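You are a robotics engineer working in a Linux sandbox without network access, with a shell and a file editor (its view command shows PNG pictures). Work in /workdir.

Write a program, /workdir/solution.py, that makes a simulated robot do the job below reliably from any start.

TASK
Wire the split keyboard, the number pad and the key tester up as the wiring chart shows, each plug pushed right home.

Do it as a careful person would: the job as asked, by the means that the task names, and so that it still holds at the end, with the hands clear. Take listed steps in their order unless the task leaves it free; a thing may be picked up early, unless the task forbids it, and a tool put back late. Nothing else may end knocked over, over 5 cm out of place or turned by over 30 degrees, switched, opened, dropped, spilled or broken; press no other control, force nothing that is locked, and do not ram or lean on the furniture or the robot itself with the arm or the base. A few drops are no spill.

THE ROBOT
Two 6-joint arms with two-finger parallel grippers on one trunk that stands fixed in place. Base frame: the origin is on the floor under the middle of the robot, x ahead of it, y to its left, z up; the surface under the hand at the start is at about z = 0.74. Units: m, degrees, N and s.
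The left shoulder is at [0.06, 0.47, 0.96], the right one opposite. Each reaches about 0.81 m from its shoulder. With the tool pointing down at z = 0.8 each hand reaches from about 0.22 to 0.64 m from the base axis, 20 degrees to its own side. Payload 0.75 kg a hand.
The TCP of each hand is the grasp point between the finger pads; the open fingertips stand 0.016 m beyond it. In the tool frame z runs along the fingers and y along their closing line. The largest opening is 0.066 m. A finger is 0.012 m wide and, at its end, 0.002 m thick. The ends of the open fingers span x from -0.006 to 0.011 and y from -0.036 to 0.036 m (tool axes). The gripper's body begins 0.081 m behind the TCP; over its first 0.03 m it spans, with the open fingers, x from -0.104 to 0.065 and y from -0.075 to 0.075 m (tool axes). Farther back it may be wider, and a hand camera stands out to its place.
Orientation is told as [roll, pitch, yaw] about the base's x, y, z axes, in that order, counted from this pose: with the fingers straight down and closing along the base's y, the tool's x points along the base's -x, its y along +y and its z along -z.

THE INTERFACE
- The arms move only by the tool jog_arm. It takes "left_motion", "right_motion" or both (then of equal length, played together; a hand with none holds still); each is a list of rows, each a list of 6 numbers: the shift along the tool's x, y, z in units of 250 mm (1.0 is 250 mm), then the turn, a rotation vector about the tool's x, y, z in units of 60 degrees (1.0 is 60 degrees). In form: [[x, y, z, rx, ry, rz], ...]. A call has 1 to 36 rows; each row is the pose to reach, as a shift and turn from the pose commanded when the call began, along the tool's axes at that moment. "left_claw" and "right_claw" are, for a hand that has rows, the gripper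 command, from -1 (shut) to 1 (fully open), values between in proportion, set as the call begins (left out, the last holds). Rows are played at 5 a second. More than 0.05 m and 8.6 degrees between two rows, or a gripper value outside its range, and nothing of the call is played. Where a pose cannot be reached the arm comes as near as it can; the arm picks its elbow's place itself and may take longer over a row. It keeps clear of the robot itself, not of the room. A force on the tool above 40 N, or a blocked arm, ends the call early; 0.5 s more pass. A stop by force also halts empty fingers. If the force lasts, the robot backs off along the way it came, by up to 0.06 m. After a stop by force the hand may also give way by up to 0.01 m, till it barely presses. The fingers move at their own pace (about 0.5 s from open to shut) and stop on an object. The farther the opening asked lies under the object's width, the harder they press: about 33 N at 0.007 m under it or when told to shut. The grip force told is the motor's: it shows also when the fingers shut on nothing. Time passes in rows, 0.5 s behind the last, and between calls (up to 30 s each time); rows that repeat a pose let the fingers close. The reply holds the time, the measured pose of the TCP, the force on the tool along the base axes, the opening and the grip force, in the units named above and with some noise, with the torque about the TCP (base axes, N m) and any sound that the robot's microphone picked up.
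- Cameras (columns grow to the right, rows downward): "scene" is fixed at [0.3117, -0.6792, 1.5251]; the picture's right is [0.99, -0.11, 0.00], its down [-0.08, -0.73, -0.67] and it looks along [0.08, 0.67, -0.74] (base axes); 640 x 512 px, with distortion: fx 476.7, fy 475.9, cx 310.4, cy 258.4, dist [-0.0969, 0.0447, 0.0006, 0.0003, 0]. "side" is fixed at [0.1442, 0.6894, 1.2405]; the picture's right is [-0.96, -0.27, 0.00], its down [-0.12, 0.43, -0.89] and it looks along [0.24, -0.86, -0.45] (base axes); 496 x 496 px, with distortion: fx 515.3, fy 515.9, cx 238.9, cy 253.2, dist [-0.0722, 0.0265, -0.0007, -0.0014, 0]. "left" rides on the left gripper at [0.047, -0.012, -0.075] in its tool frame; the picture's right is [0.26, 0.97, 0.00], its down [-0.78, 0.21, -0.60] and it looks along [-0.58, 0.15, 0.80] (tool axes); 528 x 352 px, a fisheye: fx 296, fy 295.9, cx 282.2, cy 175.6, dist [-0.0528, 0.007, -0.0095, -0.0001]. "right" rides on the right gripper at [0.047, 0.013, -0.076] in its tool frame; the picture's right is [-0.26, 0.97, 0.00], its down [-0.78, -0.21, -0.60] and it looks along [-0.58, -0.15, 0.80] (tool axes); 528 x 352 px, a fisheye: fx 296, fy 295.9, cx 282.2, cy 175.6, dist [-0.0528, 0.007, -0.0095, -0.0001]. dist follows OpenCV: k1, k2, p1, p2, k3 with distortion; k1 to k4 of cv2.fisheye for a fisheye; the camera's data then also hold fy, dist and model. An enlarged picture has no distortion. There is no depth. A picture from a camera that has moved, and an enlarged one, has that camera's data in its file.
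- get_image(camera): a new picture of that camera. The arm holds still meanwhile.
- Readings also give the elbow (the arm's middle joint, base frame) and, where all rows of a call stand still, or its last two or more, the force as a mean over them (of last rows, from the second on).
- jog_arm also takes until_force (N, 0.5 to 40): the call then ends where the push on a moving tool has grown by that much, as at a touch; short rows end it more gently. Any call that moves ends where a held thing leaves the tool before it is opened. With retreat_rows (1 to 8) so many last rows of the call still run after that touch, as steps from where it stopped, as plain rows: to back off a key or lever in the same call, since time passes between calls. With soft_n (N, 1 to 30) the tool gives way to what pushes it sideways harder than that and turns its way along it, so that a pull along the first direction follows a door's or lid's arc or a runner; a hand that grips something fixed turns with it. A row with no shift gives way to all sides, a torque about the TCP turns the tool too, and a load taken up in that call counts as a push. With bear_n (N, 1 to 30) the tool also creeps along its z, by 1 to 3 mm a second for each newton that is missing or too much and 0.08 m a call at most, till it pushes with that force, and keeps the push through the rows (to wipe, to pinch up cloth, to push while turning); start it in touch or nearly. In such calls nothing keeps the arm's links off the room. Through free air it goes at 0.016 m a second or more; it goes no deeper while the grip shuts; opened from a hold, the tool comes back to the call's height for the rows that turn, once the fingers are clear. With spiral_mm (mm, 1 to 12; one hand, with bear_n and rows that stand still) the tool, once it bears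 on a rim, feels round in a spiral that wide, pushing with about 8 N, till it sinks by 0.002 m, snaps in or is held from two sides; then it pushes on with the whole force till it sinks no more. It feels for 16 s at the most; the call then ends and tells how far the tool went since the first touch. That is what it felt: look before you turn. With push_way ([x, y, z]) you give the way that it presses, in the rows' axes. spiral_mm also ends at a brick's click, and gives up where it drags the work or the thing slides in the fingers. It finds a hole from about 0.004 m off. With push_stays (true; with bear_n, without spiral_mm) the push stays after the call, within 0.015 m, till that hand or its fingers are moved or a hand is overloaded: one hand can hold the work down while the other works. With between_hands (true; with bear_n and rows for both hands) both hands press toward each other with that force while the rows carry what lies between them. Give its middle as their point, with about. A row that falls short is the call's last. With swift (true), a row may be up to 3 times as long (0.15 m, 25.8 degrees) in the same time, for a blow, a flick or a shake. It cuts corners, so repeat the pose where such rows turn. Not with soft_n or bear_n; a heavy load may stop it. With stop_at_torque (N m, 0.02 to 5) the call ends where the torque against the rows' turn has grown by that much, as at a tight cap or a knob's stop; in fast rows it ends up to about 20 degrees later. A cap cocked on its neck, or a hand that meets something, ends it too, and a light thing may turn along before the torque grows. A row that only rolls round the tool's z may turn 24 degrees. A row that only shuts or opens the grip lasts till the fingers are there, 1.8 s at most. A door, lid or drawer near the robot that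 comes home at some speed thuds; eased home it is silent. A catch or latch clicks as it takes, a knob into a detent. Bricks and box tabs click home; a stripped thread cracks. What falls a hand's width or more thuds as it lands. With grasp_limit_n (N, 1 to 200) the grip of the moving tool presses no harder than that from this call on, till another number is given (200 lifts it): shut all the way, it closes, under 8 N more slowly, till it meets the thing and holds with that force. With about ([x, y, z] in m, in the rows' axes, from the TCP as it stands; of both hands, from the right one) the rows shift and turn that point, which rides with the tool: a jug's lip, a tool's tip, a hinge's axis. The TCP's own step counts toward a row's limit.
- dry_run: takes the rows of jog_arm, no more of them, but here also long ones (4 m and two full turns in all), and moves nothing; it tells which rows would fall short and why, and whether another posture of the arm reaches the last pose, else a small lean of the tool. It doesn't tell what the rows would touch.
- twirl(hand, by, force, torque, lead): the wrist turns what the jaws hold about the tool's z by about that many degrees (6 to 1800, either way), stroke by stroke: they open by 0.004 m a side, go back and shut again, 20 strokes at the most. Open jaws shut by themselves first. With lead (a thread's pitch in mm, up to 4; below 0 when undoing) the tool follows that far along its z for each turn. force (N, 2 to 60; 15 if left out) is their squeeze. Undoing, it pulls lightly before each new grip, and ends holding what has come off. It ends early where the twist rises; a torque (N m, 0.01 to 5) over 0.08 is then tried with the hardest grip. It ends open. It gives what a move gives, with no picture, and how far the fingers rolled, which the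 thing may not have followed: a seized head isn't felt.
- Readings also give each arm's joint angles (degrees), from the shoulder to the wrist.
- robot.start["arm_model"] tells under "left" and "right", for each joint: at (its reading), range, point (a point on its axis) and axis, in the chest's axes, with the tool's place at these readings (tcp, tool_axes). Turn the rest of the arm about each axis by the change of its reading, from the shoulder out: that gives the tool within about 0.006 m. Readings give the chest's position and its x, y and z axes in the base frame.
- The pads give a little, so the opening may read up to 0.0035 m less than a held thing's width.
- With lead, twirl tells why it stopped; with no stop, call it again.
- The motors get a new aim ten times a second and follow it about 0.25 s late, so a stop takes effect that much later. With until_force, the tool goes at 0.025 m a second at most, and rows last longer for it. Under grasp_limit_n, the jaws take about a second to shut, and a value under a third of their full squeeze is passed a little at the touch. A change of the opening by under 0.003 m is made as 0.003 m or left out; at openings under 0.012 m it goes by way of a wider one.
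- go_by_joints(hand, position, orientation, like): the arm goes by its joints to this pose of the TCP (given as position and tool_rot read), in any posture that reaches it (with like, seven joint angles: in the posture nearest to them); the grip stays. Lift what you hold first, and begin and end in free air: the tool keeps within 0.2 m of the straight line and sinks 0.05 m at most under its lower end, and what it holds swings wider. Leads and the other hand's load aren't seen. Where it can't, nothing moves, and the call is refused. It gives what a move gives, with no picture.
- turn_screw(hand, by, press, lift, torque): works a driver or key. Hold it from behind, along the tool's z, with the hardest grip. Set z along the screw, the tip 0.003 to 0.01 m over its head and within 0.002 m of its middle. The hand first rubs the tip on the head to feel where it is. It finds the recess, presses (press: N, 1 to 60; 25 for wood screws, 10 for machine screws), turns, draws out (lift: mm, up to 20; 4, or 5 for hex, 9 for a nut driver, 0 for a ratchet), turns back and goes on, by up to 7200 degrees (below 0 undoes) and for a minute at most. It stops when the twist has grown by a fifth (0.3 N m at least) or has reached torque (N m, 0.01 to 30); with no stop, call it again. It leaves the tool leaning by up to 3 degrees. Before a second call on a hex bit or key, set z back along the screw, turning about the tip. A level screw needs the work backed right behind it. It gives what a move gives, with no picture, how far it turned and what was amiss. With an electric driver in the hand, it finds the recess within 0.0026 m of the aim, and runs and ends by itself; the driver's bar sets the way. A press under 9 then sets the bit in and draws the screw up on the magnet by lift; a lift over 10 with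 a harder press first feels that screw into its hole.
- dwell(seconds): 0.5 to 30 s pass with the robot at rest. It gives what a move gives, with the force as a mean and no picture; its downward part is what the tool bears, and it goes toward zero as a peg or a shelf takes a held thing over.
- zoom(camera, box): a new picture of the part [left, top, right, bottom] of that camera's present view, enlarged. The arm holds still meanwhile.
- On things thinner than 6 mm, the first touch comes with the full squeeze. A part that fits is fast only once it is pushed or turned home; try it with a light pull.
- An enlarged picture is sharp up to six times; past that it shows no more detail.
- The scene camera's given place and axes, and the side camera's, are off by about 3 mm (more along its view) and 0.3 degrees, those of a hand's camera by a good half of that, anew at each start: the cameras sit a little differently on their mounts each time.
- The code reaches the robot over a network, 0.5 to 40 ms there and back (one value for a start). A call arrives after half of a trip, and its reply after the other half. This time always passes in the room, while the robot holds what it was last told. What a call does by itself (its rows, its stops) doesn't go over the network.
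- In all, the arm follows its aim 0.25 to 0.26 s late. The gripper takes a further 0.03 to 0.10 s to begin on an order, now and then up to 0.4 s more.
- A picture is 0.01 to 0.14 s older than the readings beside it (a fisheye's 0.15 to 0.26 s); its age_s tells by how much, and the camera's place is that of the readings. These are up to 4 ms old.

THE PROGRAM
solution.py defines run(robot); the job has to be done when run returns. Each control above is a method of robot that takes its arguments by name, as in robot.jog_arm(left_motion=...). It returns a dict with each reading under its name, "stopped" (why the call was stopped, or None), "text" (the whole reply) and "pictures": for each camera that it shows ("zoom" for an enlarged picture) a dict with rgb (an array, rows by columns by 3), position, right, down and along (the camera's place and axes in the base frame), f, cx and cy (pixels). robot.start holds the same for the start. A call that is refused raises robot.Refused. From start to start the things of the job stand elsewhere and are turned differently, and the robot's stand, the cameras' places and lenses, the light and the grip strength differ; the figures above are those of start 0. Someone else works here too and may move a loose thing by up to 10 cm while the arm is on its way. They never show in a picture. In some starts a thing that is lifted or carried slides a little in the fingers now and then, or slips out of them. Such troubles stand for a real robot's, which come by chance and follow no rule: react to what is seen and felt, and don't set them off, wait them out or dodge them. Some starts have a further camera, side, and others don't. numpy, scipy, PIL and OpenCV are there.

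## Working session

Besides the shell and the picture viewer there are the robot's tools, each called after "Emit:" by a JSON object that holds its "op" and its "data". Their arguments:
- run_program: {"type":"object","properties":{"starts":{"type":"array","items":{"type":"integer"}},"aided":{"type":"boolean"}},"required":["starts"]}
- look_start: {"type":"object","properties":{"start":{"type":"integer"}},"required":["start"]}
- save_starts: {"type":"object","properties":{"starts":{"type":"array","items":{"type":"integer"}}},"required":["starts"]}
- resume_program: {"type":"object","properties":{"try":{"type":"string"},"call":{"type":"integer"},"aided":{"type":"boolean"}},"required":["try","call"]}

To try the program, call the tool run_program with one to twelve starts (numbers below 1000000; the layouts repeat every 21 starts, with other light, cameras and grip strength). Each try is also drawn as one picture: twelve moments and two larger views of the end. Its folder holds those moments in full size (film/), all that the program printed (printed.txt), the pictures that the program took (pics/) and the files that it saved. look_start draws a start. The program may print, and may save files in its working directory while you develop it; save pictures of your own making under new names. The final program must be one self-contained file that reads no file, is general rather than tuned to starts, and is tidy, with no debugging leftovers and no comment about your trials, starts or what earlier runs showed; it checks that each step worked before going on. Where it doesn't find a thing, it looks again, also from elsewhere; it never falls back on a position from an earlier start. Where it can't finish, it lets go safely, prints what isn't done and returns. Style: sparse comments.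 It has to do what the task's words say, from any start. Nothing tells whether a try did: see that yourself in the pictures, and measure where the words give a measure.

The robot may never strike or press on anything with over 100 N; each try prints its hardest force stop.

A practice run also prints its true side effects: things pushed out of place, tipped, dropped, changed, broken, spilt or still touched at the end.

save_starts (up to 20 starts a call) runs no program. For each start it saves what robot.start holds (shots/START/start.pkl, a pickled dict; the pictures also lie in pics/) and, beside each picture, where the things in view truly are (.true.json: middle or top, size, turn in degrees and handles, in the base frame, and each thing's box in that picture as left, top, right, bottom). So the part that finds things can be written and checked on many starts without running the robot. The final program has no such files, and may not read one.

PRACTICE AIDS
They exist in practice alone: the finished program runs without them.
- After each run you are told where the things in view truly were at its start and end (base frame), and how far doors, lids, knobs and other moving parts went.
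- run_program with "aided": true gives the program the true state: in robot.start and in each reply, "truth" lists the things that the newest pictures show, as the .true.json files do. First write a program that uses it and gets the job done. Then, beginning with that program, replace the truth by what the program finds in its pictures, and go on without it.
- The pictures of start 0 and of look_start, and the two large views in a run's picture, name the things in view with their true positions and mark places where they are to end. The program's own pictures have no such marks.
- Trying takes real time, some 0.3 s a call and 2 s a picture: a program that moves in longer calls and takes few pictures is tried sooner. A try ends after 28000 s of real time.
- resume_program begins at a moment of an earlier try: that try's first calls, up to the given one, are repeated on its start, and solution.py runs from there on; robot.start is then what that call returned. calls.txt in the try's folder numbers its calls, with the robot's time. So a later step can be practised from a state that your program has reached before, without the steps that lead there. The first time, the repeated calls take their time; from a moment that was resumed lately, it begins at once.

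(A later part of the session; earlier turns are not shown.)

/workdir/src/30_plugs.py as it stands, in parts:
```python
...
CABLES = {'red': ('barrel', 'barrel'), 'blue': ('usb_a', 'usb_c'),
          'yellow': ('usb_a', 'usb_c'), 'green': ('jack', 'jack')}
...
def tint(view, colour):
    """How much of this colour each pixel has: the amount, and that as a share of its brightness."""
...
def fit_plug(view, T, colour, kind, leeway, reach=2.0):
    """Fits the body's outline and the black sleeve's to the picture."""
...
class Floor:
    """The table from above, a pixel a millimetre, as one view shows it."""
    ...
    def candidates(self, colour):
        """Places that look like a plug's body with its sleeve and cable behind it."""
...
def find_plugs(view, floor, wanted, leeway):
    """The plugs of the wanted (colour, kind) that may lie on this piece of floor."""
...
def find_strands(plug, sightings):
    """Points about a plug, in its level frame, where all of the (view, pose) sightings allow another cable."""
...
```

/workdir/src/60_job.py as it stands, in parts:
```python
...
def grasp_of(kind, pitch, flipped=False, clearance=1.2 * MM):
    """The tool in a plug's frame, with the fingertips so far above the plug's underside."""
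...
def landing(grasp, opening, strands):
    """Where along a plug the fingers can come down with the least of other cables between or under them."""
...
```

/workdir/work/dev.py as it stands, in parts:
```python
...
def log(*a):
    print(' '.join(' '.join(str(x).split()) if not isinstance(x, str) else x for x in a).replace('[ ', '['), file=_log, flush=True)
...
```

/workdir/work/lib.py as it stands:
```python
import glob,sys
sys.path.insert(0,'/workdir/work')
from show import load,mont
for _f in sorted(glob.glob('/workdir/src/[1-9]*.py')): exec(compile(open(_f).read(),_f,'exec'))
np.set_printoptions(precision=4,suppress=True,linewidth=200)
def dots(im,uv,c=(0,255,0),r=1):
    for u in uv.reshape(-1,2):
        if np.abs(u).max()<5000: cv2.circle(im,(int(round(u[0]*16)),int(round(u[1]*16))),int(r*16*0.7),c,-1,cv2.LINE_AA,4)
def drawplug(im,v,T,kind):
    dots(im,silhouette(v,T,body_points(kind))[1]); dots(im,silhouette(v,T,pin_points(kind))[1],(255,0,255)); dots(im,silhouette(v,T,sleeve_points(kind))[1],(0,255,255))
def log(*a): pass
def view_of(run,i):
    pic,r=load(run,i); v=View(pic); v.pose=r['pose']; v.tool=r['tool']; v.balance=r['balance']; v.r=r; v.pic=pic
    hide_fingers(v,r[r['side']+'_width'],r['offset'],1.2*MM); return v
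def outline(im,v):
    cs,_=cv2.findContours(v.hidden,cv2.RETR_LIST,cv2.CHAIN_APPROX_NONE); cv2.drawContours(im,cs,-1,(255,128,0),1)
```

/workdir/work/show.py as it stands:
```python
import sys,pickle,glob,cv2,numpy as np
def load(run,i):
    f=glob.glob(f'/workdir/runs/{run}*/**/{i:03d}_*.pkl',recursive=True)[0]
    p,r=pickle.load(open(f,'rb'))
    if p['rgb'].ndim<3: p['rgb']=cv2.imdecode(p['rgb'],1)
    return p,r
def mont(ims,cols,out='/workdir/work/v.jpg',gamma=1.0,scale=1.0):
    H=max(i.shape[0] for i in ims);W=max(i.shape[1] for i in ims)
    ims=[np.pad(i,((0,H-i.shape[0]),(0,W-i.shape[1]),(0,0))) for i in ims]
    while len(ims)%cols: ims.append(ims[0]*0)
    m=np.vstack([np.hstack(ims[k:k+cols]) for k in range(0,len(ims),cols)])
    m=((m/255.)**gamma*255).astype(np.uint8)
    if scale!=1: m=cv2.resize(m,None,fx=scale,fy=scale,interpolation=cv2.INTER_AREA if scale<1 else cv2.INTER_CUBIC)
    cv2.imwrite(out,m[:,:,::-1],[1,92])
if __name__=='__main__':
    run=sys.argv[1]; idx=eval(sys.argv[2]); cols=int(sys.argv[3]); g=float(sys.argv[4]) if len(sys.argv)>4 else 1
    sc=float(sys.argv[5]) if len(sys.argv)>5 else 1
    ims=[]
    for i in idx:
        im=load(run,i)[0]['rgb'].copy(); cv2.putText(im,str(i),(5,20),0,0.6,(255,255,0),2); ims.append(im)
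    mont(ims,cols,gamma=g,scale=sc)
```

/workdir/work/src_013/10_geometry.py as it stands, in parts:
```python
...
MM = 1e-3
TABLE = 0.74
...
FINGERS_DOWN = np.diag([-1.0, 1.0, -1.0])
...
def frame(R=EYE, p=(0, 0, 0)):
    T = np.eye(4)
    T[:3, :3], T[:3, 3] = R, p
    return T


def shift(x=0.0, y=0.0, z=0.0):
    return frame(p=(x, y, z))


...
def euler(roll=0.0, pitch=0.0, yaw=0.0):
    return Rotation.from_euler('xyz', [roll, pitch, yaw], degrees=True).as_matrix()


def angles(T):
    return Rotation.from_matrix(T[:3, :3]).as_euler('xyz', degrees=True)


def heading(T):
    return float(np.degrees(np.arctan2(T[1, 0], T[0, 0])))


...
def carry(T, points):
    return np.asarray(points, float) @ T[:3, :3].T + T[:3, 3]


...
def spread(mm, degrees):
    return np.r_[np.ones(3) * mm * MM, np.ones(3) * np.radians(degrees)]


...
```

```bash
cd /workdir/work && grep -n -B22 "^JOB power" ../runs/013_start0/log.txt | grep pic; cat > s5.py <<'EOF'
from lib import *
import lib,time
lib.log=lambda *a: print(*a)
np.set_printoptions(precision=1)
allw=[(c,k) for c in CABLES for k in CABLES[c]]
for i,y in ((20,.36),(21,.18),(22,0),(23,-.18),(24,-.36),(113,0)):
    v=view_of('013',i); t=time.time()
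    y=v.tool[1,3]
    f=Floor(v,(0.21,y-.14),(0.505,y+.14),TABLE+5*MM)
    print('pic',i,y); ps=lib.find_plugs(v,f,allw,spread([6,6,4],[3,3,12])); print('  t %.1f'%(time.time()-t))
lib.log=lambda *a: None
for a,b,c,k in ((107,108,'yellow','usb_c'),(111,112,'yellow','usb_c'),(137,138,'blue','usb_c'),(26,27,'red','barrel')):
    S=[]
    for i in (a,b):
        v=view_of('013',i); m=carry(v.tool,[0,0,0.09 if i==a else 0.03])
        f=Floor(v,m[:2]-0.05,m[:2]+0.05,TABLE+5*MM)
        p=max(lib.find_plugs(v,f,[(c,k)],spread([6,6,6],[5,5,12])),key=lambda p:p.quality); S.append((v,p.pose))
    t=time.time(); st=find_strands(p,S); g=grasp_of(k,-16)
    print(a,len(st),st.min(0)*1e3 if len(st) else '',st.max(0)*1e3 if len(st) else '',landing(g,0.022,st)*1e3,'%.2f'%(time.time()-t))
EOF
python3 s5.py | sed 's/  */ /g'
```

```text
131-pic 19 call 128 t 152
134-pic 20 call 132 t 156
140-pic 21 call 134 t 158
143-pic 22 call 136 t 161
147-pic 23 call 139 t 166
150-pic 24 call 141 t 169
pic 20 0.361
 plug yellow usb_a [380.2 323.9 745.7] [ 0.3 -0.2 -147.8] 1.34 0.26
 plug yellow usb_c [380.3 322.4 744.1] [ 0.7 -0.3 -151.4] 1.34 0.33
 plug yellow usb_a [427.3 318.9 745.5] [ -0. -0.3 -38.2] 1.33 0.22
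 plug yellow usb_c [428.9 320.3 745.1] [ 0.2 -0.1 -40.1] 1.33 0.26
 plug yellow usb_a [465.1 316.5 745.5] [ -0.3 -0.4 -43. ] 1.33 0.22
 plug yellow usb_c [464.2 315.3 745.1] [ -0.1 -0.3 -47.5] 1.33 0.19
 plug yellow usb_a [506.5 321.3 744.8] [ -0.1 0.3 -25.1] 1.29 0.36
 plug yellow usb_c [505.1 320. 746.3] [ -1. -0.3 -26.9] 1.29 0.36
 t 0.5
pic 21 0.1833
 plug red barrel [421. 150.9 741. ] [-2.3 1.2 1.5] 1.80 0.89
 plug yellow usb_a [434.8 188.5 741.7] [ 1.4 0.2 -12.9] 1.70 0.95
 plug yellow usb_c [433.5 189.9 745.7] [ -0.7 0.6 -10.1] 1.70 0.63
 t 0.2
pic 22 0.0037
 plug blue usb_a [382.9 -27.3 740.7] [-1.2 1.4 4.4] 1.73 0.92
 plug blue usb_c [381.5 -25.5 745. ] [1.8 2.6 6.6] 1.73 0.65
 plug red barrel [426.4 51. 741.2] [3.9 1.5 3. ] 1.80 0.99
 plug yellow usb_a [413.5 92.6 741.7] [ 0.4 0.1 -7.8] 1.74 0.57
 plug yellow usb_c [413.9 90.9 739.7] [ 2.2 -0.4 -12.3] 1.74 0.99
 t 0.3
pic 23 -0.1818
 plug blue usb_a [ 402.5 -210.3 741. ] [0. 3. 8.9] 1.74 0.56
 plug blue usb_c [ 403.5 -213. 739.5] [-4. 1.5 5. ] 1.74 0.92
 plug green jack [ 406.1 -291.5 739.4] [-2.4 1.6 17.4] 1.77 0.73
 t 0.3
pic 24 -0.3573
 plug green jack [ 398.1 -287. 741.2] [ 0. 2.8 17.9] 1.72 0.96
 plug green jack [ 429.8 -383.8 739.6] [-5.7 2.2 16.3] 1.70 0.95
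 t 0.2
pic 113 -0.0017
 plug blue usb_a [382.2 -27.1 740.7] [-0.7 1.4 4.6] 1.79 0.86
 plug blue usb_c [381.4 -25.6 743.3] [0.4 1. 4.7] 1.79 0.56
 plug yellow usb_a [471.1 75.7 739. ] [4.7 0.7 1.1] 1.80 0.99
 plug yellow usb_c [467.7 72.6 745.1] [ 0.4 1.7 -1.4] 1.80 0.67
 plug yellow usb_a [391.2 71.7 744.7] [ -0.3 0.8 -22.7] 1.74 0.71
 plug yellow usb_c [389.9 69.2 746. ] [ -0.5 0.8 -32.1] 1.74 0.45
 plug yellow usb_a [339.2 107.3 745.2] [ -0.3 -0.1 138.1] 1.46 0.25
 plug yellow usb_c [339.8 102.2 740.6] [ -1.5 -0.4 148.9] 1.46 0.50
 t 0.5
107 2312 [-66. -10.5 -3. ] [21. 15. 25.5] 6.0 0.04
111 623 [-66. -3. 10.5] [16.5 15. 25.5] 0.0 0.04
137 1272 [-66. -15. -3.] [-19.5 15. 25.5] 0.0 0.04
26 280 [-66. -3. 10.5] [-40.5 0. 25.5] 0.0 0.04
```

Emit:
{"op": "run_program", "data": {"starts": [0,3,7], "aided": true}}

```text
start 0: the program ran to its end; ended at 686 s after 604 calls; force stops 1, the hardest at 40 N; side effects: none; picture: runs/015_start0/film.png
truly, at the start (base frame, m): red cable middle [0.319, 0.101, 0.743]; red plug middle [0.41, 0.156, 0.745], turned -87.0 degrees; red plug middle [0.416, 0.056, 0.745], turned -87.0 degrees; yellow cable middle [0.321, 0.167, 0.744]; yellow plug middle [0.424, 0.196, 0.744], turned -102.0 degrees; yellow plug middle [0.402, 0.099, 0.744], turned -102.0 degrees; blue cable middle [0.277, -0.125, 0.742]; blue plug middle [0.374, -0.021, 0.744], turned -85.0 degrees; blue plug middle [0.391, -0.21, 0.744], turned -84.0 degrees; green cable middle [0.319, -0.365, 0.743]; green plug middle [0.396, -0.289, 0.745], turned -73.0 degrees; green plug middle [0.426, -0.384, 0.745], turned -73.0 degrees; key tester middle [0.538, 0.128, 0.767], turned -93.0 degrees; power pack middle [0.538, 0.249, 0.773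], turned -89.0 degrees; main keyboard half middle [0.535, -0.157, 0.761], turned -93.0 degrees; number pad middle [0.528, -0.015, 0.761], turned -96.0 degrees
truly, at the end (base frame, m): red cable middle [0.397, 0.189, 0.755]; red plug middle [0.486, 0.25, 0.768], turned -88.0 degrees; red plug middle [0.486, 0.169, 0.768], turned -89.0 degrees; yellow cable middle [0.393, 0.036, 0.751]; yellow plug middle [0.486, 0.086, 0.768], turned -90.0 degrees; yellow plug middle [0.485, -0.017, 0.755], turned -90.0 degrees; blue cable middle [0.396, 0.024, 0.753]; blue plug middle [0.486, 0.128, 0.768], turned -90.0 degrees; blue plug middle [0.485, -0.123, 0.755], turned -91.0 degrees; green cable middle [0.391, -0.238, 0.747]; green plug middle [0.488, -0.198, 0.755], turned -90.0 degrees; green plug middle [0.487, -0.279, 0.755], turned -90.0 degrees; second keyboard half middle [0.548, -0.319, 0.761], turned -89.0 degrees; power pack middle [0.549, 0.251, 0.773], turned -90.0 degrees; main keyboard half middle [0.549, -0.158, 0.761], turned -90.0 degrees; key tester middle [0.549, 0.128, 0.767], turned -90.0 degrees

start 3: the program ran to its end; ended at 90 s after 68 calls; force stops 0; side effects: none; picture: runs/015_start3/film.png
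truly, at the start (base frame, m): red cable middle [0.372, 0.125, 0.743]; red plug middle [0.471, 0.165, 0.745], turned -95.0 degrees; red plug middle [0.462, 0.066, 0.745], turned -95.0 degrees; yellow cable middle [0.34, 0.049, 0.744]; yellow plug middle [0.421, 0.122, 0.744], turned -74.0 degrees; yellow plug middle [0.441, 0.022, 0.744], turned -76.0 degrees; blue cable middle [0.354, -0.124, 0.742]; blue plug middle [0.447, -0.017, 0.744], turned -82.0 degrees; blue plug middle [0.471, -0.204, 0.744], turned -82.0 degrees; green cable middle [0.337, -0.328, 0.743]; green plug middle [0.408, -0.245, 0.745], turned -68.0 degrees; green plug middle [0.445, -0.338, 0.745], turned -68.0 degrees; power pack middle [0.576, 0.254, 0.773], turned -82.0 degrees; key tester middle [0.582, 0.132, 0.767], turned -85.0 degrees; number pad middle [0.591, -0.018, 0.761], turned -97.0 degrees; main keyboard half middle [0.598, -0.153, 0.761], turned -90.0 degrees
truly, at the end (base frame, m): red cable middle [0.372, 0.125, 0.743]; red plug middle [0.471, 0.165, 0.745], turned -95.0 degrees; red plug middle [0.462, 0.066, 0.745], turned -95.0 degrees; yellow cable middle [0.34, 0.049, 0.744]; yellow plug middle [0.421, 0.122, 0.744], turned -74.0 degrees; yellow plug middle [0.441, 0.022, 0.744], turned -76.0 degrees; blue cable middle [0.354, -0.124, 0.742]; blue plug middle [0.447, -0.017, 0.744], turned -82.0 degrees; blue plug middle [0.471, -0.204, 0.744], turned -82.0 degrees; green cable middle [0.337, -0.328, 0.743]; green plug middle [0.408, -0.245, 0.745], turned -68.0 degrees; green plug middle [0.445, -0.338, 0.745], turned -68.0 degrees; second keyboard half middle [0.579, -0.313, 0.761], turned -91.0 degrees; power pack middle [0.598, 0.252, 0.773], turned -87.0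 degrees; main keyboard half middle [0.598, -0.153, 0.761], turned -90.0 degrees; key tester middle [0.597, 0.134, 0.767], turned -88.0 degrees
Not done: the red plug is not home in power pack OUT.
Not done: the red plug is not home in key tester POWER.
Not done: the blue plug is not home in key tester USB 1.
Not done: the yellow plug is not home in key tester USB 2.
Not done: the yellow plug is not home in number pad USB.
Not done: the blue plug is not home in main half USB.
Not done: the green plug is not home in main half LINK.
Not done: the green plug is not home in second half LINK.

start 7: the program ran to its end; ended at 983 s after 764 calls; force stops 0; side effects: none; picture: runs/015_start7/film.png
truly, at the start (base frame, m): red cable middle [0.309, 0.142, 0.743]; red plug middle [0.38, 0.222, 0.745], turned -70.0 degrees; red plug middle [0.414, 0.128, 0.745], turned -70.0 degrees; yellow cable middle [0.303, 0.136, 0.744]; yellow plug middle [0.42, 0.175, 0.744], turned -90.0 degrees; yellow plug middle [0.368, 0.067, 0.744], turned -97.0 degrees; blue cable middle [0.273, -0.01, 0.743]; blue plug middle [0.339, 0.116, 0.745], turned -69.0 degrees; blue plug middle [0.402, -0.056, 0.744], turned -66.0 degrees; green cable middle [0.298, -0.256, 0.743]; green plug middle [0.407, -0.25, 0.745], turned -114.0 degrees; green plug middle [0.365, -0.341, 0.745], turned -114.0 degrees; main keyboard half middle [0.537, -0.105, 0.761], turned -93.0 degrees; power pack middle [0.522, 0.294, 0.773], turned -93.0 degrees; key tester middle [0.548, 0.175, 0.767], turned -90.0 degrees; number pad middle [0.535, 0.041, 0.761], turned -96.0 degrees
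truly, at the end (base frame, m): red cable middle [0.405, 0.224, 0.752]; red plug middle [0.485, 0.294, 0.767], turned -88.0 degrees; red plug middle [0.485, 0.216, 0.768], turned -89.0 degrees; yellow cable middle [0.421, 0.119, 0.757]; yellow plug middle [0.485, 0.132, 0.768], turned -86.0 degrees; yellow plug middle [0.484, 0.04, 0.755], turned -94.0 degrees; blue cable middle [0.389, 0.038, 0.758]; blue plug middle [0.486, 0.175, 0.768], turned -90.0 degrees; blue plug middle [0.485, -0.073, 0.755], turned -90.0 degrees; green cable middle [0.391, -0.18, 0.747]; green plug middle [0.488, -0.148, 0.755], turned -90.0 degrees; green plug middle [0.487, -0.218, 0.755], turned -93.0 degrees; power pack middle [0.548, 0.294, 0.773], turned -91.0 degrees; second keyboard half middle [0.547, -0.261, 0.761], turned -92.0 degrees; key tester middle [0.549, 0.175, 0.767], turned -90.0 degrees; main keyboard half middle [0.549, -0.108, 0.761], turned -90.0 degrees
```

```bash
cd /workdir && cat > work/sum.sh <<'EOF'
# usage: sum.sh RUNDIR
grep -E "JOB|SETBACK|SHIFT|pressed|check|grip|heard: [^s]|stop|strands|down|Trace" /workdir/runs/$1/log.txt | cut -c1-150 | awk '{ if ($1=="JOB"||$1=="SETBACK") printf "\n"; gsub(/^ +/,""); printf "%s | ", $0 } END {print ""}' | sed -e 's/stops so far: //' -e 's/(the readings are[^|]*//'
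EOF
sh work/sum.sh 015_start0; sh work/sum.sh 015_start7; grep -v "^pic\|cand" runs/015_start3/log.txt | tail -42 | cut -c1-150 | uniq -c | tail -22
```

```text
[38 jog_arm t=51.6] 1, the hardest at 40 N stopped in row 3 (left hand): the force on the tool passed its limit at 40 N (the readings | 
JOB power pack OUT [420.5 150.5 741.8] [0.2 1.4 1.8] 2.69 left -16 0.0 0 | strands 75 0.0 | down [-0.4 -0.1 0.7] [-1.8 1.3 1.1] | grip 9.7 33.3 | pressed 15 [10.2 3.6 -0.1] 1 | check power pack OUT 0.96 1.00 0.96 [0.7 -0. -1.4] [-0.5 -0.3 0. ] | 
JOB number pad USB [414. 90.7 739.8] [1.9 -0.3 -22.1] 2.69 left -32 2.7 0 | strands 210 0.0 | down [0.6 -0.5 -1.4] [-0.2 0.5 0.8] | grip 12.1 33.3 | pressed 15 [5.2 1.5 0.7] 1 | check number pad USB 0.48 0.63 0.13 [-1.8 -0.5 1.2] [-0.9 -0.5 0. ] | check number pad USB 0.56 0.52 0.20 [-1.5 -0.1 0.3] [-1.3 -0.1 0. ] | check number pad USB 0.51 0.60 0.12 [-2. -0.3 1.3] [-1.2 -0.3 0. ] | 
JOB key tester USB 2 [432.7 194.2 737.5] [-4.5 -1.5 31.1] 2.54 left -16 0.0 0 | strands 252 6.0 | down [-1.1 -0.1 -0.7] [-1.6 0.7 0.9] | grip 14.8 33.7 | pressed 15 [8.6 1.9 -0.3] 1 | check key tester USB 2 0.96 0.98 0.86 [0.6 0.4 -0.7] [-0.1 0.2 0. ] | 
JOB key tester USB 1 [380.9 -26.7 741.9] [0.5 2. 5.2] 2.47 left -16 0.0 0 | strands 938 -12.0 | down [-0.4 0.2 -0.4] [-0.5 -0.3 0.7] | grip 14.8 32.8 | pressed 24 [-1.4 -1.8 0.2] 0 | pressed 15 [8.3 0.8 -0.1] 1 | check key tester USB 1 0.94 1.00 0.92 [0.7 0.4 -0.8] [-0. 0.3 0. ] | 
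JOB key tester POWER [442.7 19. 740.2] [1.6 2.5 -54.6] 2.54 left -16 0.0 0 | strands 199 0.0 | down [0.4 0.5 -0.7] [-2.2 2.6 6.2] | grip 9.7 33.4 | pressed 18 [9.7 1.2 -0.1] 1 | check key tester POWER 0.97 1.00 0.93 [1.3 0.2 -1.8] [-0.2 -0.1 0. ] | 
JOB main half USB [386.6 -128.2 737.9] [6.2 -1.2 -59.4] 2.52 right -16 0.0 0 | strands 165 0.0 | down [-1.2 -0.5 0.1] [-1.9 -2.1 1.3] | grip 12.1 32.5 | pressed 27 [0.9 -1.9 -0.7] 0 | pressed 18 [6.9 -0.6 -0.5] 1 | check main half USB 0.83 1.00 0.88 [0.4 -0.2 -0.6] [-0. -0.1 0. ] | 
JOB main half LINK [400.9 -288.4 740.9] [-0.7 3. 17.2] 2.29 right -8 0.3 0 | strands 144 0.0 | down [-0.7 -0.4 0.8] [-1.8 -1.4 1.3] | grip 9.0 33.1 | pressed 18 [13.2 -0.4 0.1] 1 | check main half LINK 0.81 0.95 0.89 [0.6 -0.4 -1. ] [-0.2 -0.4 0. ] | 
JOB second half LINK [429.3 -383.5 739.5] [5.3 2.9 -34.2] 2.64 right -16 0.0 0 | strands 291 0.0 | down [-0.4 -0.6 0.8] [-4.3 -1.1 7.4] | grip 9.0 32.7 | pressed 21 [13.2 0. 1.1] 1 | check second half LINK 0.87 1.00 0.92 [0.9 -0.1 -1.6] [-0.4 0.1 -0. ] | check power pack OUT 0.96 1.00 0.96 [0.9 -0. -1.3] [-0.5 -0.2 0. ] | check key tester POWER 0.95 1.00 0.94 [1.2 0.1 -1.4] [-0.3 -0.1 0. ] | check key tester USB 1 0.99 1.00 0.91 [0.7 0.3 -0.7] [-0. 0.3 0. ] | check key tester USB 2 0.99 0.98 0.87 [0.8 0.4 -0.8] [-0.1 0.3 -0. ] | check number pad USB 0.83 0.93 0.80 [1.2 0.1 -1.1] [0.1 0.2 0. ] | check main half USB 0.85 1.00 0.87 [0.8 -0.3 -0.9] [-0. -0.3 0. ] | check main half LINK 0.73 1.00 0.89 [1. -0.4 -1.4] [-0.2 -0.2 0. ] | check second half LINK 0.94 1.00 0.91 [0.9 -0. -1.6] [-0.4 0.2 0. ] | 

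JOB power pack OUT [389.5 231.2 740.6] [3.7 2.6 20.9] 2.72 left -16 0.0 0 | strands 15 0.0 | down [-0.6 -0.9 0.3] [-1.9 0.8 1.3] | grip 10.1 30.1 | pressed 18 [10.5 -0.9 2.2] 1 | check power pack OUT 0.97 1.00 0.95 [0.6 0.1 -1.6] [-0.8 -0.1 0. ] | 
JOB key tester USB 2 [429.2 178.7 740.3] [1.3 1.9 -20.7] 2.64 left -16 0.0 0 | strands 149 0.0 | down [-0.8 -0.2 0.4] [-1.6 1.1 1.3] | grip 14.8 29.4 | pressed 15 [7.6 -0. -0.3] 1 | check key tester USB 2 0.99 1.00 0.85 [0.3 0.4 -0.8] [-0.5 0.3 0. ] | 
JOB number pad USB [381.4 58.1 739.3] [2.9 0.6 -24.8] 2.72 left -16 0.0 0 | strands 214 0.0 | down [-0.3 1.2 0.1] [-1.4 2.1 1.2] | grip 11.8 30.3 | pressed 18 [6.1 -0.5 0.4] 1 | check number pad USB 0.97 1.00 0.84 [0.6 0.4 -0.7] [0.1 0.4 0. ] | 
JOB main half USB [418.3 -46.1 736.9] [-5.9 1.2 16.6] 2.52 right -16 0.0 0 | strands 33 0.0 | down [0.9 -0.4 0.7] [-0.7 -3.3 1.3] | grip 12.0 30.2 | pressed 18 [7. -2.5 -0.7] 1 | check main half USB 0.81 1.00 0.88 [0.6 -0.3 -0.7] [0.1 -0.2 0. ] | 
JOB main half LINK [418.3 -251. 740.6] [0.2 3.2 -23.1] 2.63 right -16 0.0 0 | strands 267 0.0 | down [0.6 0.7 1.8] [-3.6 -1.8 5.3] | grip 9.0 30.6 | pressed 18 [13.8 -1.8 -0.5] 1 | check main half LINK 0.96 1.00 0.90 [1.3 -0.2 -2.1] [-0.3 0.1 0. ] | 
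JOB second half LINK [375.8 -357.2 739.7] [5.8 0.6 -55.2] 2.67 right -16 0.0 0 | 
SETBACK the green plug is not where it was | 
JOB key tester USB 1 [375.3 183. 740.3] [0.7 0.8 53.2] 2.12 left -16 0.0 0 | strands 2286 12.0 | down [-0.8 0.2 -0.6] [0.1 0.3 1. ] | grip 15.7 30.0 | 
SETBACK the blue plug sits badly in the fingers | 
JOB key tester POWER [455.4 77.4 738.4] [2.6 1.4 -46.8] 2.51 left -16 0.0 0 | strands 380 0.0 | down [-0.8 0.4 -0.4] [-3. 1. 0.7] | grip 10.1 29.8 | pressed 18 [10.1 0.7 -0.3] 1 | check key tester POWER 0.97 1.00 0.90 [0.9 0.1 -1.6] [-0.5 -0.1 0. ] | 
JOB key tester USB 1 [449.2 232.9 736.6] [-0.5 5.5 11.9] 2.49 left -20 0.0 0 | strands 1247 -12.0 | down [-2.8 -1.8 -0.7] [-3.5 1. 2.3] | grip 14.8 29.9 | pressed 15 [6.8 -0.1 1.3] 1 | check key tester USB 1 0.99 1.00 0.90 [0.6 0.4 -0.6] [0.1 0.3 0. ] | 
JOB second half LINK [373.6 -359.8 738.3] [6.5 0.3 -54.5] 2.45 right -20 0.0 0 | 
SETBACK the green plug is not where it was | 
JOB second half LINK [376.1 -359.4 739.5] [6.2 0.4 -54.9] 2.60 right -12 0.0 0 | 
SETBACK the green plug is not where it was | 
JOB second half LINK [377.1 -354.7 739.4] [6. 0.4 -55.5] 2.56 right -16 0.0 0 | 
SETBACK the green plug is not where it was | 
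JOB second half LINK [374.1 -359.7 738.3] [6.8 0.1 -54.7] 2.56 right -20 0.0 0 | 
SETBACK the green plug is not where it was | 
JOB second half LINK [375.7 -359.6 739.2] [6. 0.5 -55. ] 2.57 right -12 0.0 0 | 
SETBACK the green plug is not where it was | 
JOB second half LINK [376.4 -354.6 739. ] [5.9 0.5 -55.3] 2.59 right -16 0.0 0 | 
SETBACK the green plug is not where it was | 
JOB second half LINK [373.9 -360.2 738.5] [6.7 -0.1 -54.7] 2.42 right -20 0.0 0 | 
SETBACK the green plug is not where it was | 
JOB second half LINK [376.3 -358.9 739.8] [6.2 0.5 -54.8] 2.60 right -12 0.0 0 | 
SETBACK the green plug is not where it was | 
JOB second half LINK [376.6 -354.5 739.3] [5.9 0.7 -55.3] 2.58 right -16 0.0 0 | 
SETBACK the green plug is not where it was | 
JOB second half LINK [373.9 -359.5 738.5] [6.1 0.3 -54.8] 2.49 right -20 0.0 0 | 
SETBACK the green plug is not where it was | 
JOB second half LINK [376.2 -359.8 739.4] [6.6 0.3 -54.8] 2.57 right -12 0.0 0 | 
SETBACK the green plug is not where it was | 
JOB second half LINK [376.4 -354.2 739.1] [5.8 0.9 -55.3] 2.63 right -16 0.0 0 | 
SETBACK the green plug is not where it was | 
JOB second half LINK [374. -359.7 737.7] [6.9 -0.2 -54.9] 2.48 right -20 0.0 0 | 
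SETBACK the green plug is not where it was | 
JOB second half LINK [376.1 -358.9 739. ] [5.9 0.7 -54.7] 2.57 right -12 0.0 0 | 
SETBACK the green plug is not where it was | 
JOB second half LINK [376.7 -354.5 739.8] [6.1 0.6 -55.4] 2.59 right -16 0.0 0 | 
SETBACK the green plug is not where it was | 
JOB second half LINK [373.5 -359.7 737.9] [6.8 -0. -54.9] 2.45 right -20 0.0 0 | 
SETBACK the green plug is not where it was | 
JOB second half LINK [376.3 -359.2 739.8] [5.9 0.6 -54.9] 2.64 right -12 0.0 0 | 
SETBACK the green plug is not where it was | 
JOB second half LINK [376.8 -354.7 739.7] [6. 0.4 -55.3] 2.61 right -16 0.0 0 | 
SETBACK the green plug is not where it was | 
JOB second half LINK [373.5 -359.7 738.9] [6.5 0.3 -54.5] 2.48 right -20 0.0 0 | 
SETBACK the green plug is not where it was | 
JOB second half LINK [376.5 -359.2 739.3] [6.8 0.4 -54.9] 2.59 right -12 0.0 0 | 
SETBACK the green plug is not where it was | 
JOB second half LINK [376.6 -354.5 739.1] [6. 0.8 -55.3] 2.58 right -16 0.0 0 | 
SETBACK the green plug is not where it was | 
JOB second half LINK [373.6 -360.1 738.7] [6.7 -0.4 -54.9] 2.46 right -20 0.0 0 | 
SETBACK the green plug is not where it was | 
JOB second half LINK [376. -359.1 740.1] [6.3 0.5 -54.8] 2.64 right -12 0.0 0 | 
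SETBACK the green plug is not where it was | 
JOB second half LINK [376.6 -354.9 739.5] [5.8 0.6 -55.4] 2.63 right -16 0.0 0 | 
SETBACK the green plug is not where it was | 
JOB second half LINK [373.4 -359.6 738.4] [6.8 0.2 -54.7] 2.49 right -20 0.0 0 | 
SETBACK the green plug is not where it was | 
JOB second half LINK [376.3 -359.5 739.5] [5.9 0.5 -54.9] 2.60 right -12 0.0 0 | 
SETBACK the green plug is not where it was | 
JOB second half LINK [376.4 -354.4 739. ] [5.7 0.9 -55.3] 2.59 right -16 0.0 0 | strands 139 0.0 | down [0.6 0. 0.4] [-3.3 -0.5 5.1] | grip 9.0 30.1 | pressed 18 [14.2 -3. -0.2] 1 | check second half LINK 0.86 0.97 0.89 [0.8 -0.2 -1.3] [-0.3 -0.1 0. ] | 
      1   square 10.5 [540.7 119.3 761.7] [-12.7 1.9 1.1]
      1   square 10.5 [545.7 120.1 761.9] [-20.7 7.8 6.5]
      1   square 10.5 [545.6 120.3 761.6] [-27.9 12.4 9.2]
      1   square 14.0 [545.4 120.5 761.6] [-30.6 12.3 8.7]
      1   square 17.5 [545.6 120.7 761.6] [-33.5 10.5 8.6]
      1   sockets usb_a [546.6 123.7 769.6] -0.1 [-1.4 3.3 -0.1]
     36 SETBACK a place is out of reach
```

```bash
cd /workdir && grep -A40 "JOB number pad" runs/015_start0/log.txt | grep -A14 pressed | cut -c1-140 | head -16; grep -A14 "JOB key tester USB 1" runs/015_start7/log.txt | cut -c1-140 | head -34
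```

```text
JOB key tester USB 1 [375.3 183. 740.3] [0.7 0.8 53.2] 2.12 left -16 0.0 0
pic 127 call 430 t 524
    cand usb_a [503.1 184.9 767.6] [0. -0.2 1.7] 0.88 1.00 0.93 1.00
  sockets usb_a [503.  184.8 767.5] 1.7 [-0.3 -0.3 0. ]
pic 128 call 433 t 528
  plug blue usb_a [375.1 187.5 742.6] [-0. 2.1 55.1] 1.30 0.76
pic 129 call 435 t 530
  plug blue usb_a [375.5 186.8 745. ] [0.6 6.1 54.5] 1.52 0.76
  strands 2286 12.0
  down [-0.8 0.2 -0.6] [0.1 0.3 1. ]
  grip 15.7 30.0
pic 130 call 445 t 543
  hand [-1.9 1.8 12.6] [0.3 24.6 1.1] 0.50 12
SETBACK the blue plug sits badly in the fingers
pic 131 call 452 t 554
--
JOB key tester USB 1 [449.2 232.9 736.6] [-0.5 5.5 11.9] 2.49 left -20 0.0 0
pic 147 call 501 t 612
    cand usb_a [502.7 186. 767.6] [0.4 0.1 1.7] 0.86 1.00 0.93 1.00
  sockets usb_a [502.7 185.8 767.7] 1.7 [-0.4 -0.1 0. ]
pic 148 call 504 t 615
  plug blue usb_a [455.5 240.3 743.2] [-0. 6.6 13.5] 1.79 0.88
pic 149 call 506 t 617
  plug blue usb_a [456.7 240.2 744.3] [0.1 6.1 13.4] 1.80 0.97
  strands 1247 -12.0
  down [-2.8 -1.8 -0.7] [-3.5 1. 2.3]
  grip 14.8 29.9
pic 150 call 516 t 630
  hand [-18.6 2.4 22.4] [0.4 18.7 -0. ] 0.62 12
pic 151 call 518 t 633
  hand [-18.4 2.4 22.1] [0.6 19.8 0.3] 0.94 1
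```

```bash
cd /workdir && grep -B3 "check number pad" runs/015_start0/log.txt | grep "^pic" | tr '\n' ' '; grep -A8 "JOB second half" runs/015_start7/log.txt | grep "^pic" | head -3;  python3 work/show.py 015_start7 "[128,129,130,148,149,150,121,122]" 4 0.7 0.7
```

```text
pic 52 call 227 t 270 pic 53 call 230 t 272 pic 54 call 232 t 274 pic 55 call 235 t 276 pic 171 call 589 t 666 pic 172 call 593 t 673 pic 117 call 406 t 491
pic 118 call 409 t 495
pic 119 call 412 t 500
```

View /workdir/work/v.jpg

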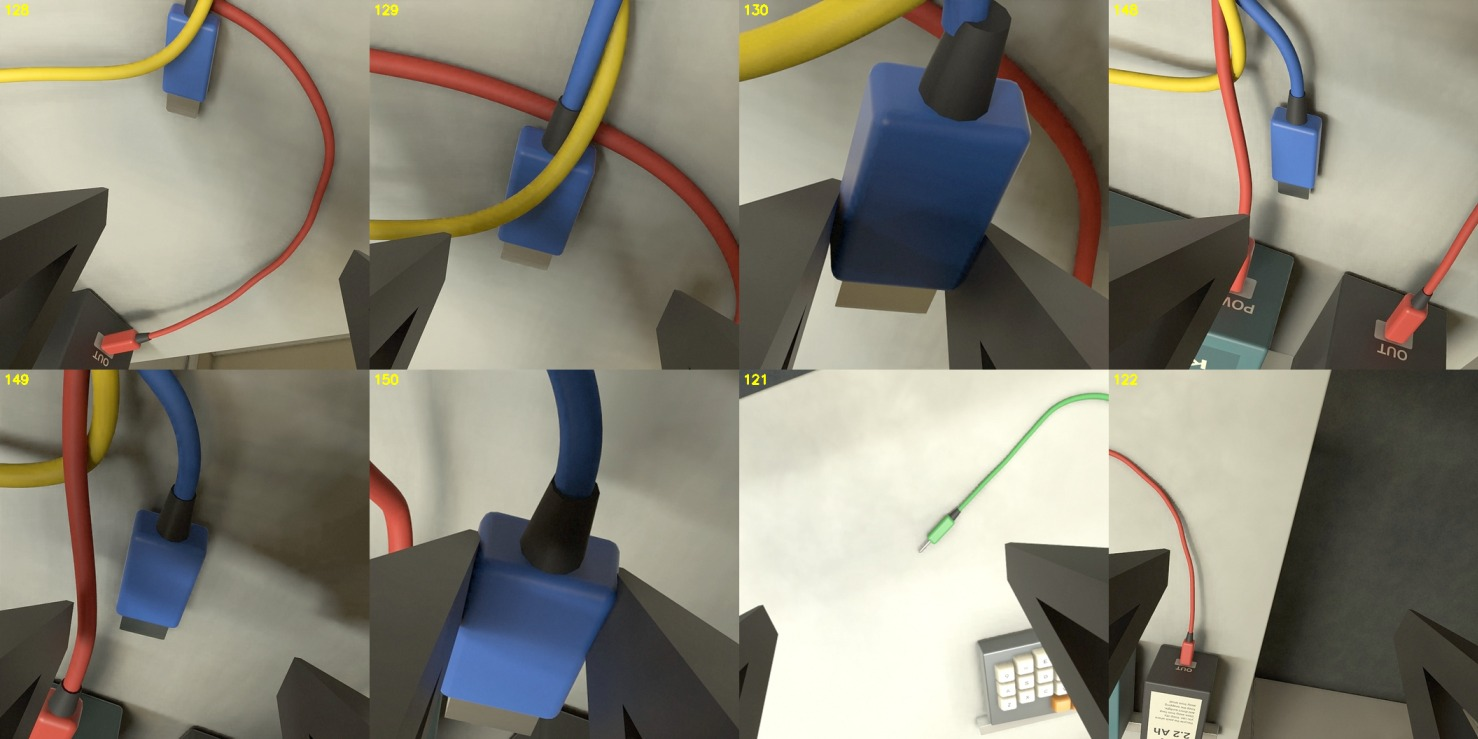

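```bash
cd /workdir && python3 work/show.py 015_start0 "[46,50,52,53,55,171]" 3 0.7 0.85; grep -A32 "JOB number pad" runs/015_start0/log.txt | cut -c1-140 | grep -v "^pic" | tail -22
```

```text
    cand usb_c [492.1 -25.2 759.1] [-0.3 -1. -2. ] 0.87 1.00 0.97 1.00
  sockets usb_c [491.5 -25.1 758.4] -2.0 [-0.9 3.5 -0. ]
  plug yellow usb_c [404.1 85.2 744.7] [-0.8 2.7 -23.6] 1.80 0.87
  plug yellow usb_c [407.5 87.2 746. ] [-0.9 2.6 -24.1] 1.80 0.90
  strands 210 0.0
  down [0.6 -0.5 -1.4] [-0.2 0.5 0.8]
  grip 12.1 33.3
  hand [-7.2 -0.5 20.7] [-0.9 32.9 0.5] 0.98 1
  hand [-7.2 -0.5 20.8] [-0.9 32.9 0.3] 0.89 1
  sock [1.7 -0.6 -0.9] 0.82 0.99 [88.3 68.6] TIP [-26.7 -0. -3.9] [0.1 0.2 -0.4]
  hand [-7.3 -0.6 20.8] [-1.1 32.8 0.2] 0.87 1
  sock [0.3 0.4 0.3] 0.86 1.00 [93.1 73.7] TIP [-17.1 -0.7 -6.6] [-0. 0.5 -0.7]
  hand [-7.2 -0.6 20.8] [-1.1 32.9 0. ] 0.95 1
  sock [-0.1 0.6 0.2] 0.84 1.00 [91.9 30.6] TIP [-6.7 -1.9 2. ] [-0.1 0. 0.1]
  glide -6.5 [-6.7 -1.9 2. ]
  glide -4.5 [-4.3 0.4 -0.5]
  hand [-7.5 -0.6 20.4] [-1. 31.4 -0.1] 0.89 1
  sock [0.3 0.4 -0.1] 0.84 1.00 [92. 26.9] TIP [-2.4 -1.3 0.7] [-0.3 -1.5 0.6]
  press 3 [-2.4 -1.3 0.7] [-2. 2.3 1. ]
  hand [-7.5 -0.6 20.4] [-1.1 31.4 -0.2] 0.90 1
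  sock [0.2 0.3 0.1] 0.84 1.00 [92.2 24.8] TIP [-1.5 -0.9 0.7] [-0.2 -0.2 -0.1]
  press 7 [-1.5 -0.9 0.7] [-4.6 3.5 2.1]
```

View /workdir/work/v.jpg

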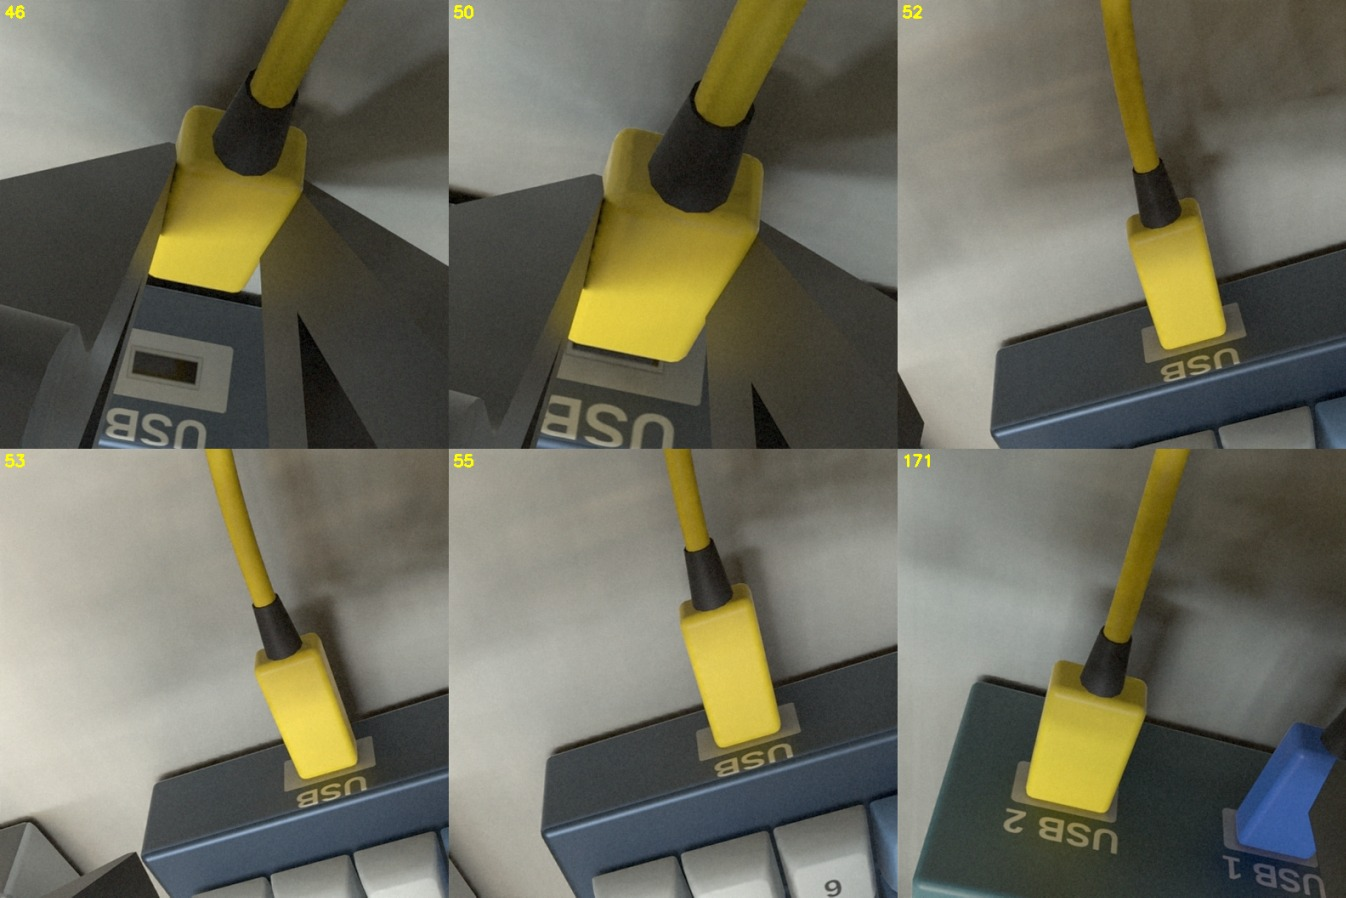

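```bash
cd /workdir/work && cat > s6.py <<'EOF'
from lib import *
np.set_printoptions(precision=1)
S=frame(euler(0,0,-2),np.array([493.5,-23.5,758.5])*MM)
for i in (52,53,54,55):
    v=view_of('015_start0',i); place=S[:3,3]
    floor = Floor(v, place[:2] - [0.07, 0.035], place[:2] + [0.012, 0.035], place[2])
    for sc,T in floor.candidates('yellow'):
        T0=T
        for lee in (spread(5,3),spread(8,5)):
            T=frame(S[:3,:3],T0[:3,3]); out=[]
            for k in range(3):
                T,sh=fit_plug(v,T,'yellow','usb_c',lee,3); out.append('%s %s %.2f'%(T[:3,3]*1e3,angles(T),sh))
            print(i,'%.2f %.0f'%(sc,heading(T0)),' | '.join(out))
EOF
python3 s6.py | sed 's/  */ /g'
```

```text
52 1.60 0 [502.8 -18.8 757.4] [-3.1 -4.3 1.2] 0.46 | [504.9 -19.2 755.3] [-4.3 -6.5 0.7] 0.45 | [504.8 -19.3 755.4] [-5.9 -6.6 0.7] 0.47
52 1.60 0 [504.3 -19. 756.1] [-0.8 -8.9 0.9] 0.44 | [504.9 -19.2 755.5] [-3.8 -7.3 0.9] 0.45 | [504.8 -19.3 755.4] [-6.2 -6.6 0.6] 0.47
52 1.16 -84 [503.5 -31.3 756.3] [0.1 0.2 0.5] 0.33 | [504. -31.2 755.9] [-0.2 -0.4 0.9] 0.29 | [504. -31.3 755.9] [-0.3 -0.4 0.8] 0.31
52 1.16 -84 [497.4 -30.8 762.2] [-0.4 5.1 -0.3] 0.27 | [494.4 -30.6 765.2] [-0.8 7.6 -0.8] 0.26 | [494.4 -30.6 765.2] [ 0.2 6.1 -0.4] 0.29
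52 1.08 -150 [459.5 -24. 757.9] [ 0. 0. -3.6] 0.27 | [459.6 -24. 757.7] [ 0.1 0.1 -3.7] 0.23 | [459.7 -24. 757.5] [ 0.2 0.1 -3.7] 0.22
52 1.08 -150 [459.7 -24. 757.6] [-0.1 0.1 -3.7] 0.21 | [459.9 -24. 757.1] [-0.2 0.2 -3.7] 0.20 | [460.2 -24. 756.7] [-0.2 0.3 -3.7] 0.21
53 1.72 0 [507.2 -20.3 750.4] [-7.1 -4.6 0.9] 0.49 | [507.3 -20.4 750.4] [-7.2 -5.4 1. ] 0.51 | [507.5 -20.4 750.3] [-7. -5.6 1. ] 0.52
53 1.72 0 [496.4 -16.7 764.8] [ -8.7 -10.8 2.9] 0.42 | [494.7 -17.2 768.4] [-13.2 -22.4 3.1] 0.49 | [495. -17.1 768.3] [-13.8 -24.9 3.8] 0.52
53 1.13 -54 [506.3 -31.5 757.9] [-0.2 0.5 -0.2] 0.28 | [505.9 -31.5 758.2] [-1. 0.6 -0.2] 0.30 | [505.7 -31.4 758.5] [-1.2 0.5 -0.2] 0.26
53 1.13 -54 [503.3 -30.6 762.1] [-1.6 1.9 -1. ] 0.27 | [502.8 -30.5 762.3] [-2.9 2.8 -1.1] 0.32 | [502.7 -30.5 761.6] [-5. 4.2 -1.1] 0.29
53 1.05 -156 [459.7 -23.6 758.7] [-0.3 -0.3 -4.1] 0.30 | [459.8 -23.7 758.4] [-0.6 -0.3 -4.3] 0.30 | [460. -23.7 758.1] [-1.5 -0.4 -4.2] 0.29
53 1.05 -156 [459.8 -23.6 758.4] [-1. -0.3 -4.2] 0.29 | [460.1 -23.7 757.9] [-4. -0.3 -4.3] 0.32 | [460.6 -23.6 757.1] [-7.5 -1. -4.3] 0.19
54 1.64 0 [501.9 -19.4 757.5] [ 4.8 -2.5 -0.7] 0.42 | [500.2 -19.8 760.1] [ 6.6 -5.2 -1. ] 0.32 | [502.4 -19. 757. ] [ 8.4 -9. -0.8] 0.42
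54 1.64 0 [500.1 -19.9 760.4] [ 6.1 -6.8 -1.2] 0.30 | [496. -19.9 765. ] [ 4.2 -8. -0.2] 0.42 | [495.2 -20.5 766.2] [ 8.8 -14.5 -1.6] 0.45
54 1.17 -150 [459.4 -24.7 757.9] [ 0.1 0.1 -2.9] 0.32 | [459.4 -24.7 757.8] [ 0.2 0.1 -3. ] 0.32 | [459.5 -24.7 757.6] [ 0.3 0.1 -2.9] 0.32
54 1.17 -150 [459.5 -24.7 757.7] [ 0.2 0.1 -2.8] 0.33 | [459.6 -24.7 757.3] [ 0.5 0.1 -3. ] 0.32 | [459.8 -24.6 757. ] [ 0.8 0.1 -2.9] 0.31
54 1.13 -48 [507.1 -30.6 760.3] [1.8 0.5 1. ] 0.22 | [507.7 -30.2 759.4] [2.2 0.6 2. ] 0.22 | [508. -30.4 758.8] [2.8 0.9 1.5] 0.20
54 1.13 -48 [507.8 -30.4 759.5] [2.8 0.2 1.4] 0.22 | [509. -30.4 757.9] [4.3 0. 1.5] 0.21 | [509.4 -30.3 757.1] [4.7 0.5 1.8] 0.20
55 1.80 0 [503.3 -19.1 754.7] [-0.3 -4.8 0.4] 0.47 | [503.4 -19.1 754.7] [-0.3 -5.3 0.4] 0.47 | [501.5 -19. 757.6] [-2.8 -6.5 0.4] 0.51
55 1.80 0 [503.4 -19.3 754.7] [-3.9 -5.2 0.5] 0.48 | [500.9 -19.2 758.3] [-1.4 -5.4 0.5] 0.49 | [502. -19.3 756.7] [-2.3 -3.2 0.3] 0.48
55 1.07 -60 [507.6 -35.4 755.9] [-0.3 -0.2 -1.8] 0.10 | [506.1 -33.7 758.2] [-0.2 0.6 0.6] 0.12 | [502.8 -30.4 761.1] [0.8 1.7 3. ] 0.18
55 1.07 -60 [507.5 -35.4 755.8] [ 0. -0.1 -1.8] 0.11 | [505.8 -33.6 757.2] [1.1 0.7 0.4] 0.08 | [502.3 -30.6 756.4] [1.5 1.9 4.8] 0.18
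55 1.05 -150 [460.1 -23.8 758.3] [-1.6 -0. -2.4] 0.37 | [460.2 -23.8 758. ] [-1.5 0. -2.1] 0.37 | [460.3 -23.8 757.7] [-1.4 0. -2.1] 0.37
55 1.05 -150 [460.3 -23.7 757.6] [ 0.5 0.1 -2. ] 0.38 | [460.6 -23.7 756.8] [ 0.9 0.2 -2.1] 0.38 | [460.7 -23.8 756.8] [-1.9 0.1 -2.4] 0.37
```

```bash
cd /workdir/work && cat > s6.py <<'EOF'
from lib import *
np.set_printoptions(precision=1)
ims=[]
for i,p in ((52,[502.8,-18.8,757.4]),(55,[503.3,-19.1,754.7])):
    v=view_of('015_start0',i)
    T,sh=fit_plug(v,shift(*np.array(p)*MM),'yellow','usb_c',spread(5,3),3)
    im=(255*(v.rgb/255)**0.7).astype(np.uint8); drawplug(im,v,T,'usb_c'); ims.append(im[150:450,200:450])
    am,pu=tint(v,'yellow'); ims.append(np.repeat(np.clip(pu*300+60,0,255).astype(np.uint8)[150:450,200:450,None],3,2))
    print(angles(v.tool@frame(FINGERS_DOWN)),v.r['right_tool_rot'],v.balance)
mont(ims,4,scale=1.5)
EOF
python3 s6.py
```

```text
[ -0.6 -15.2  -2. ] [-2.6, -15.9, -1.5] [1.  1.  1.1]
[  0.1 -15.7  -1.2] [-2.0, -16.4, -0.7] [1.  1.  1.1]
```

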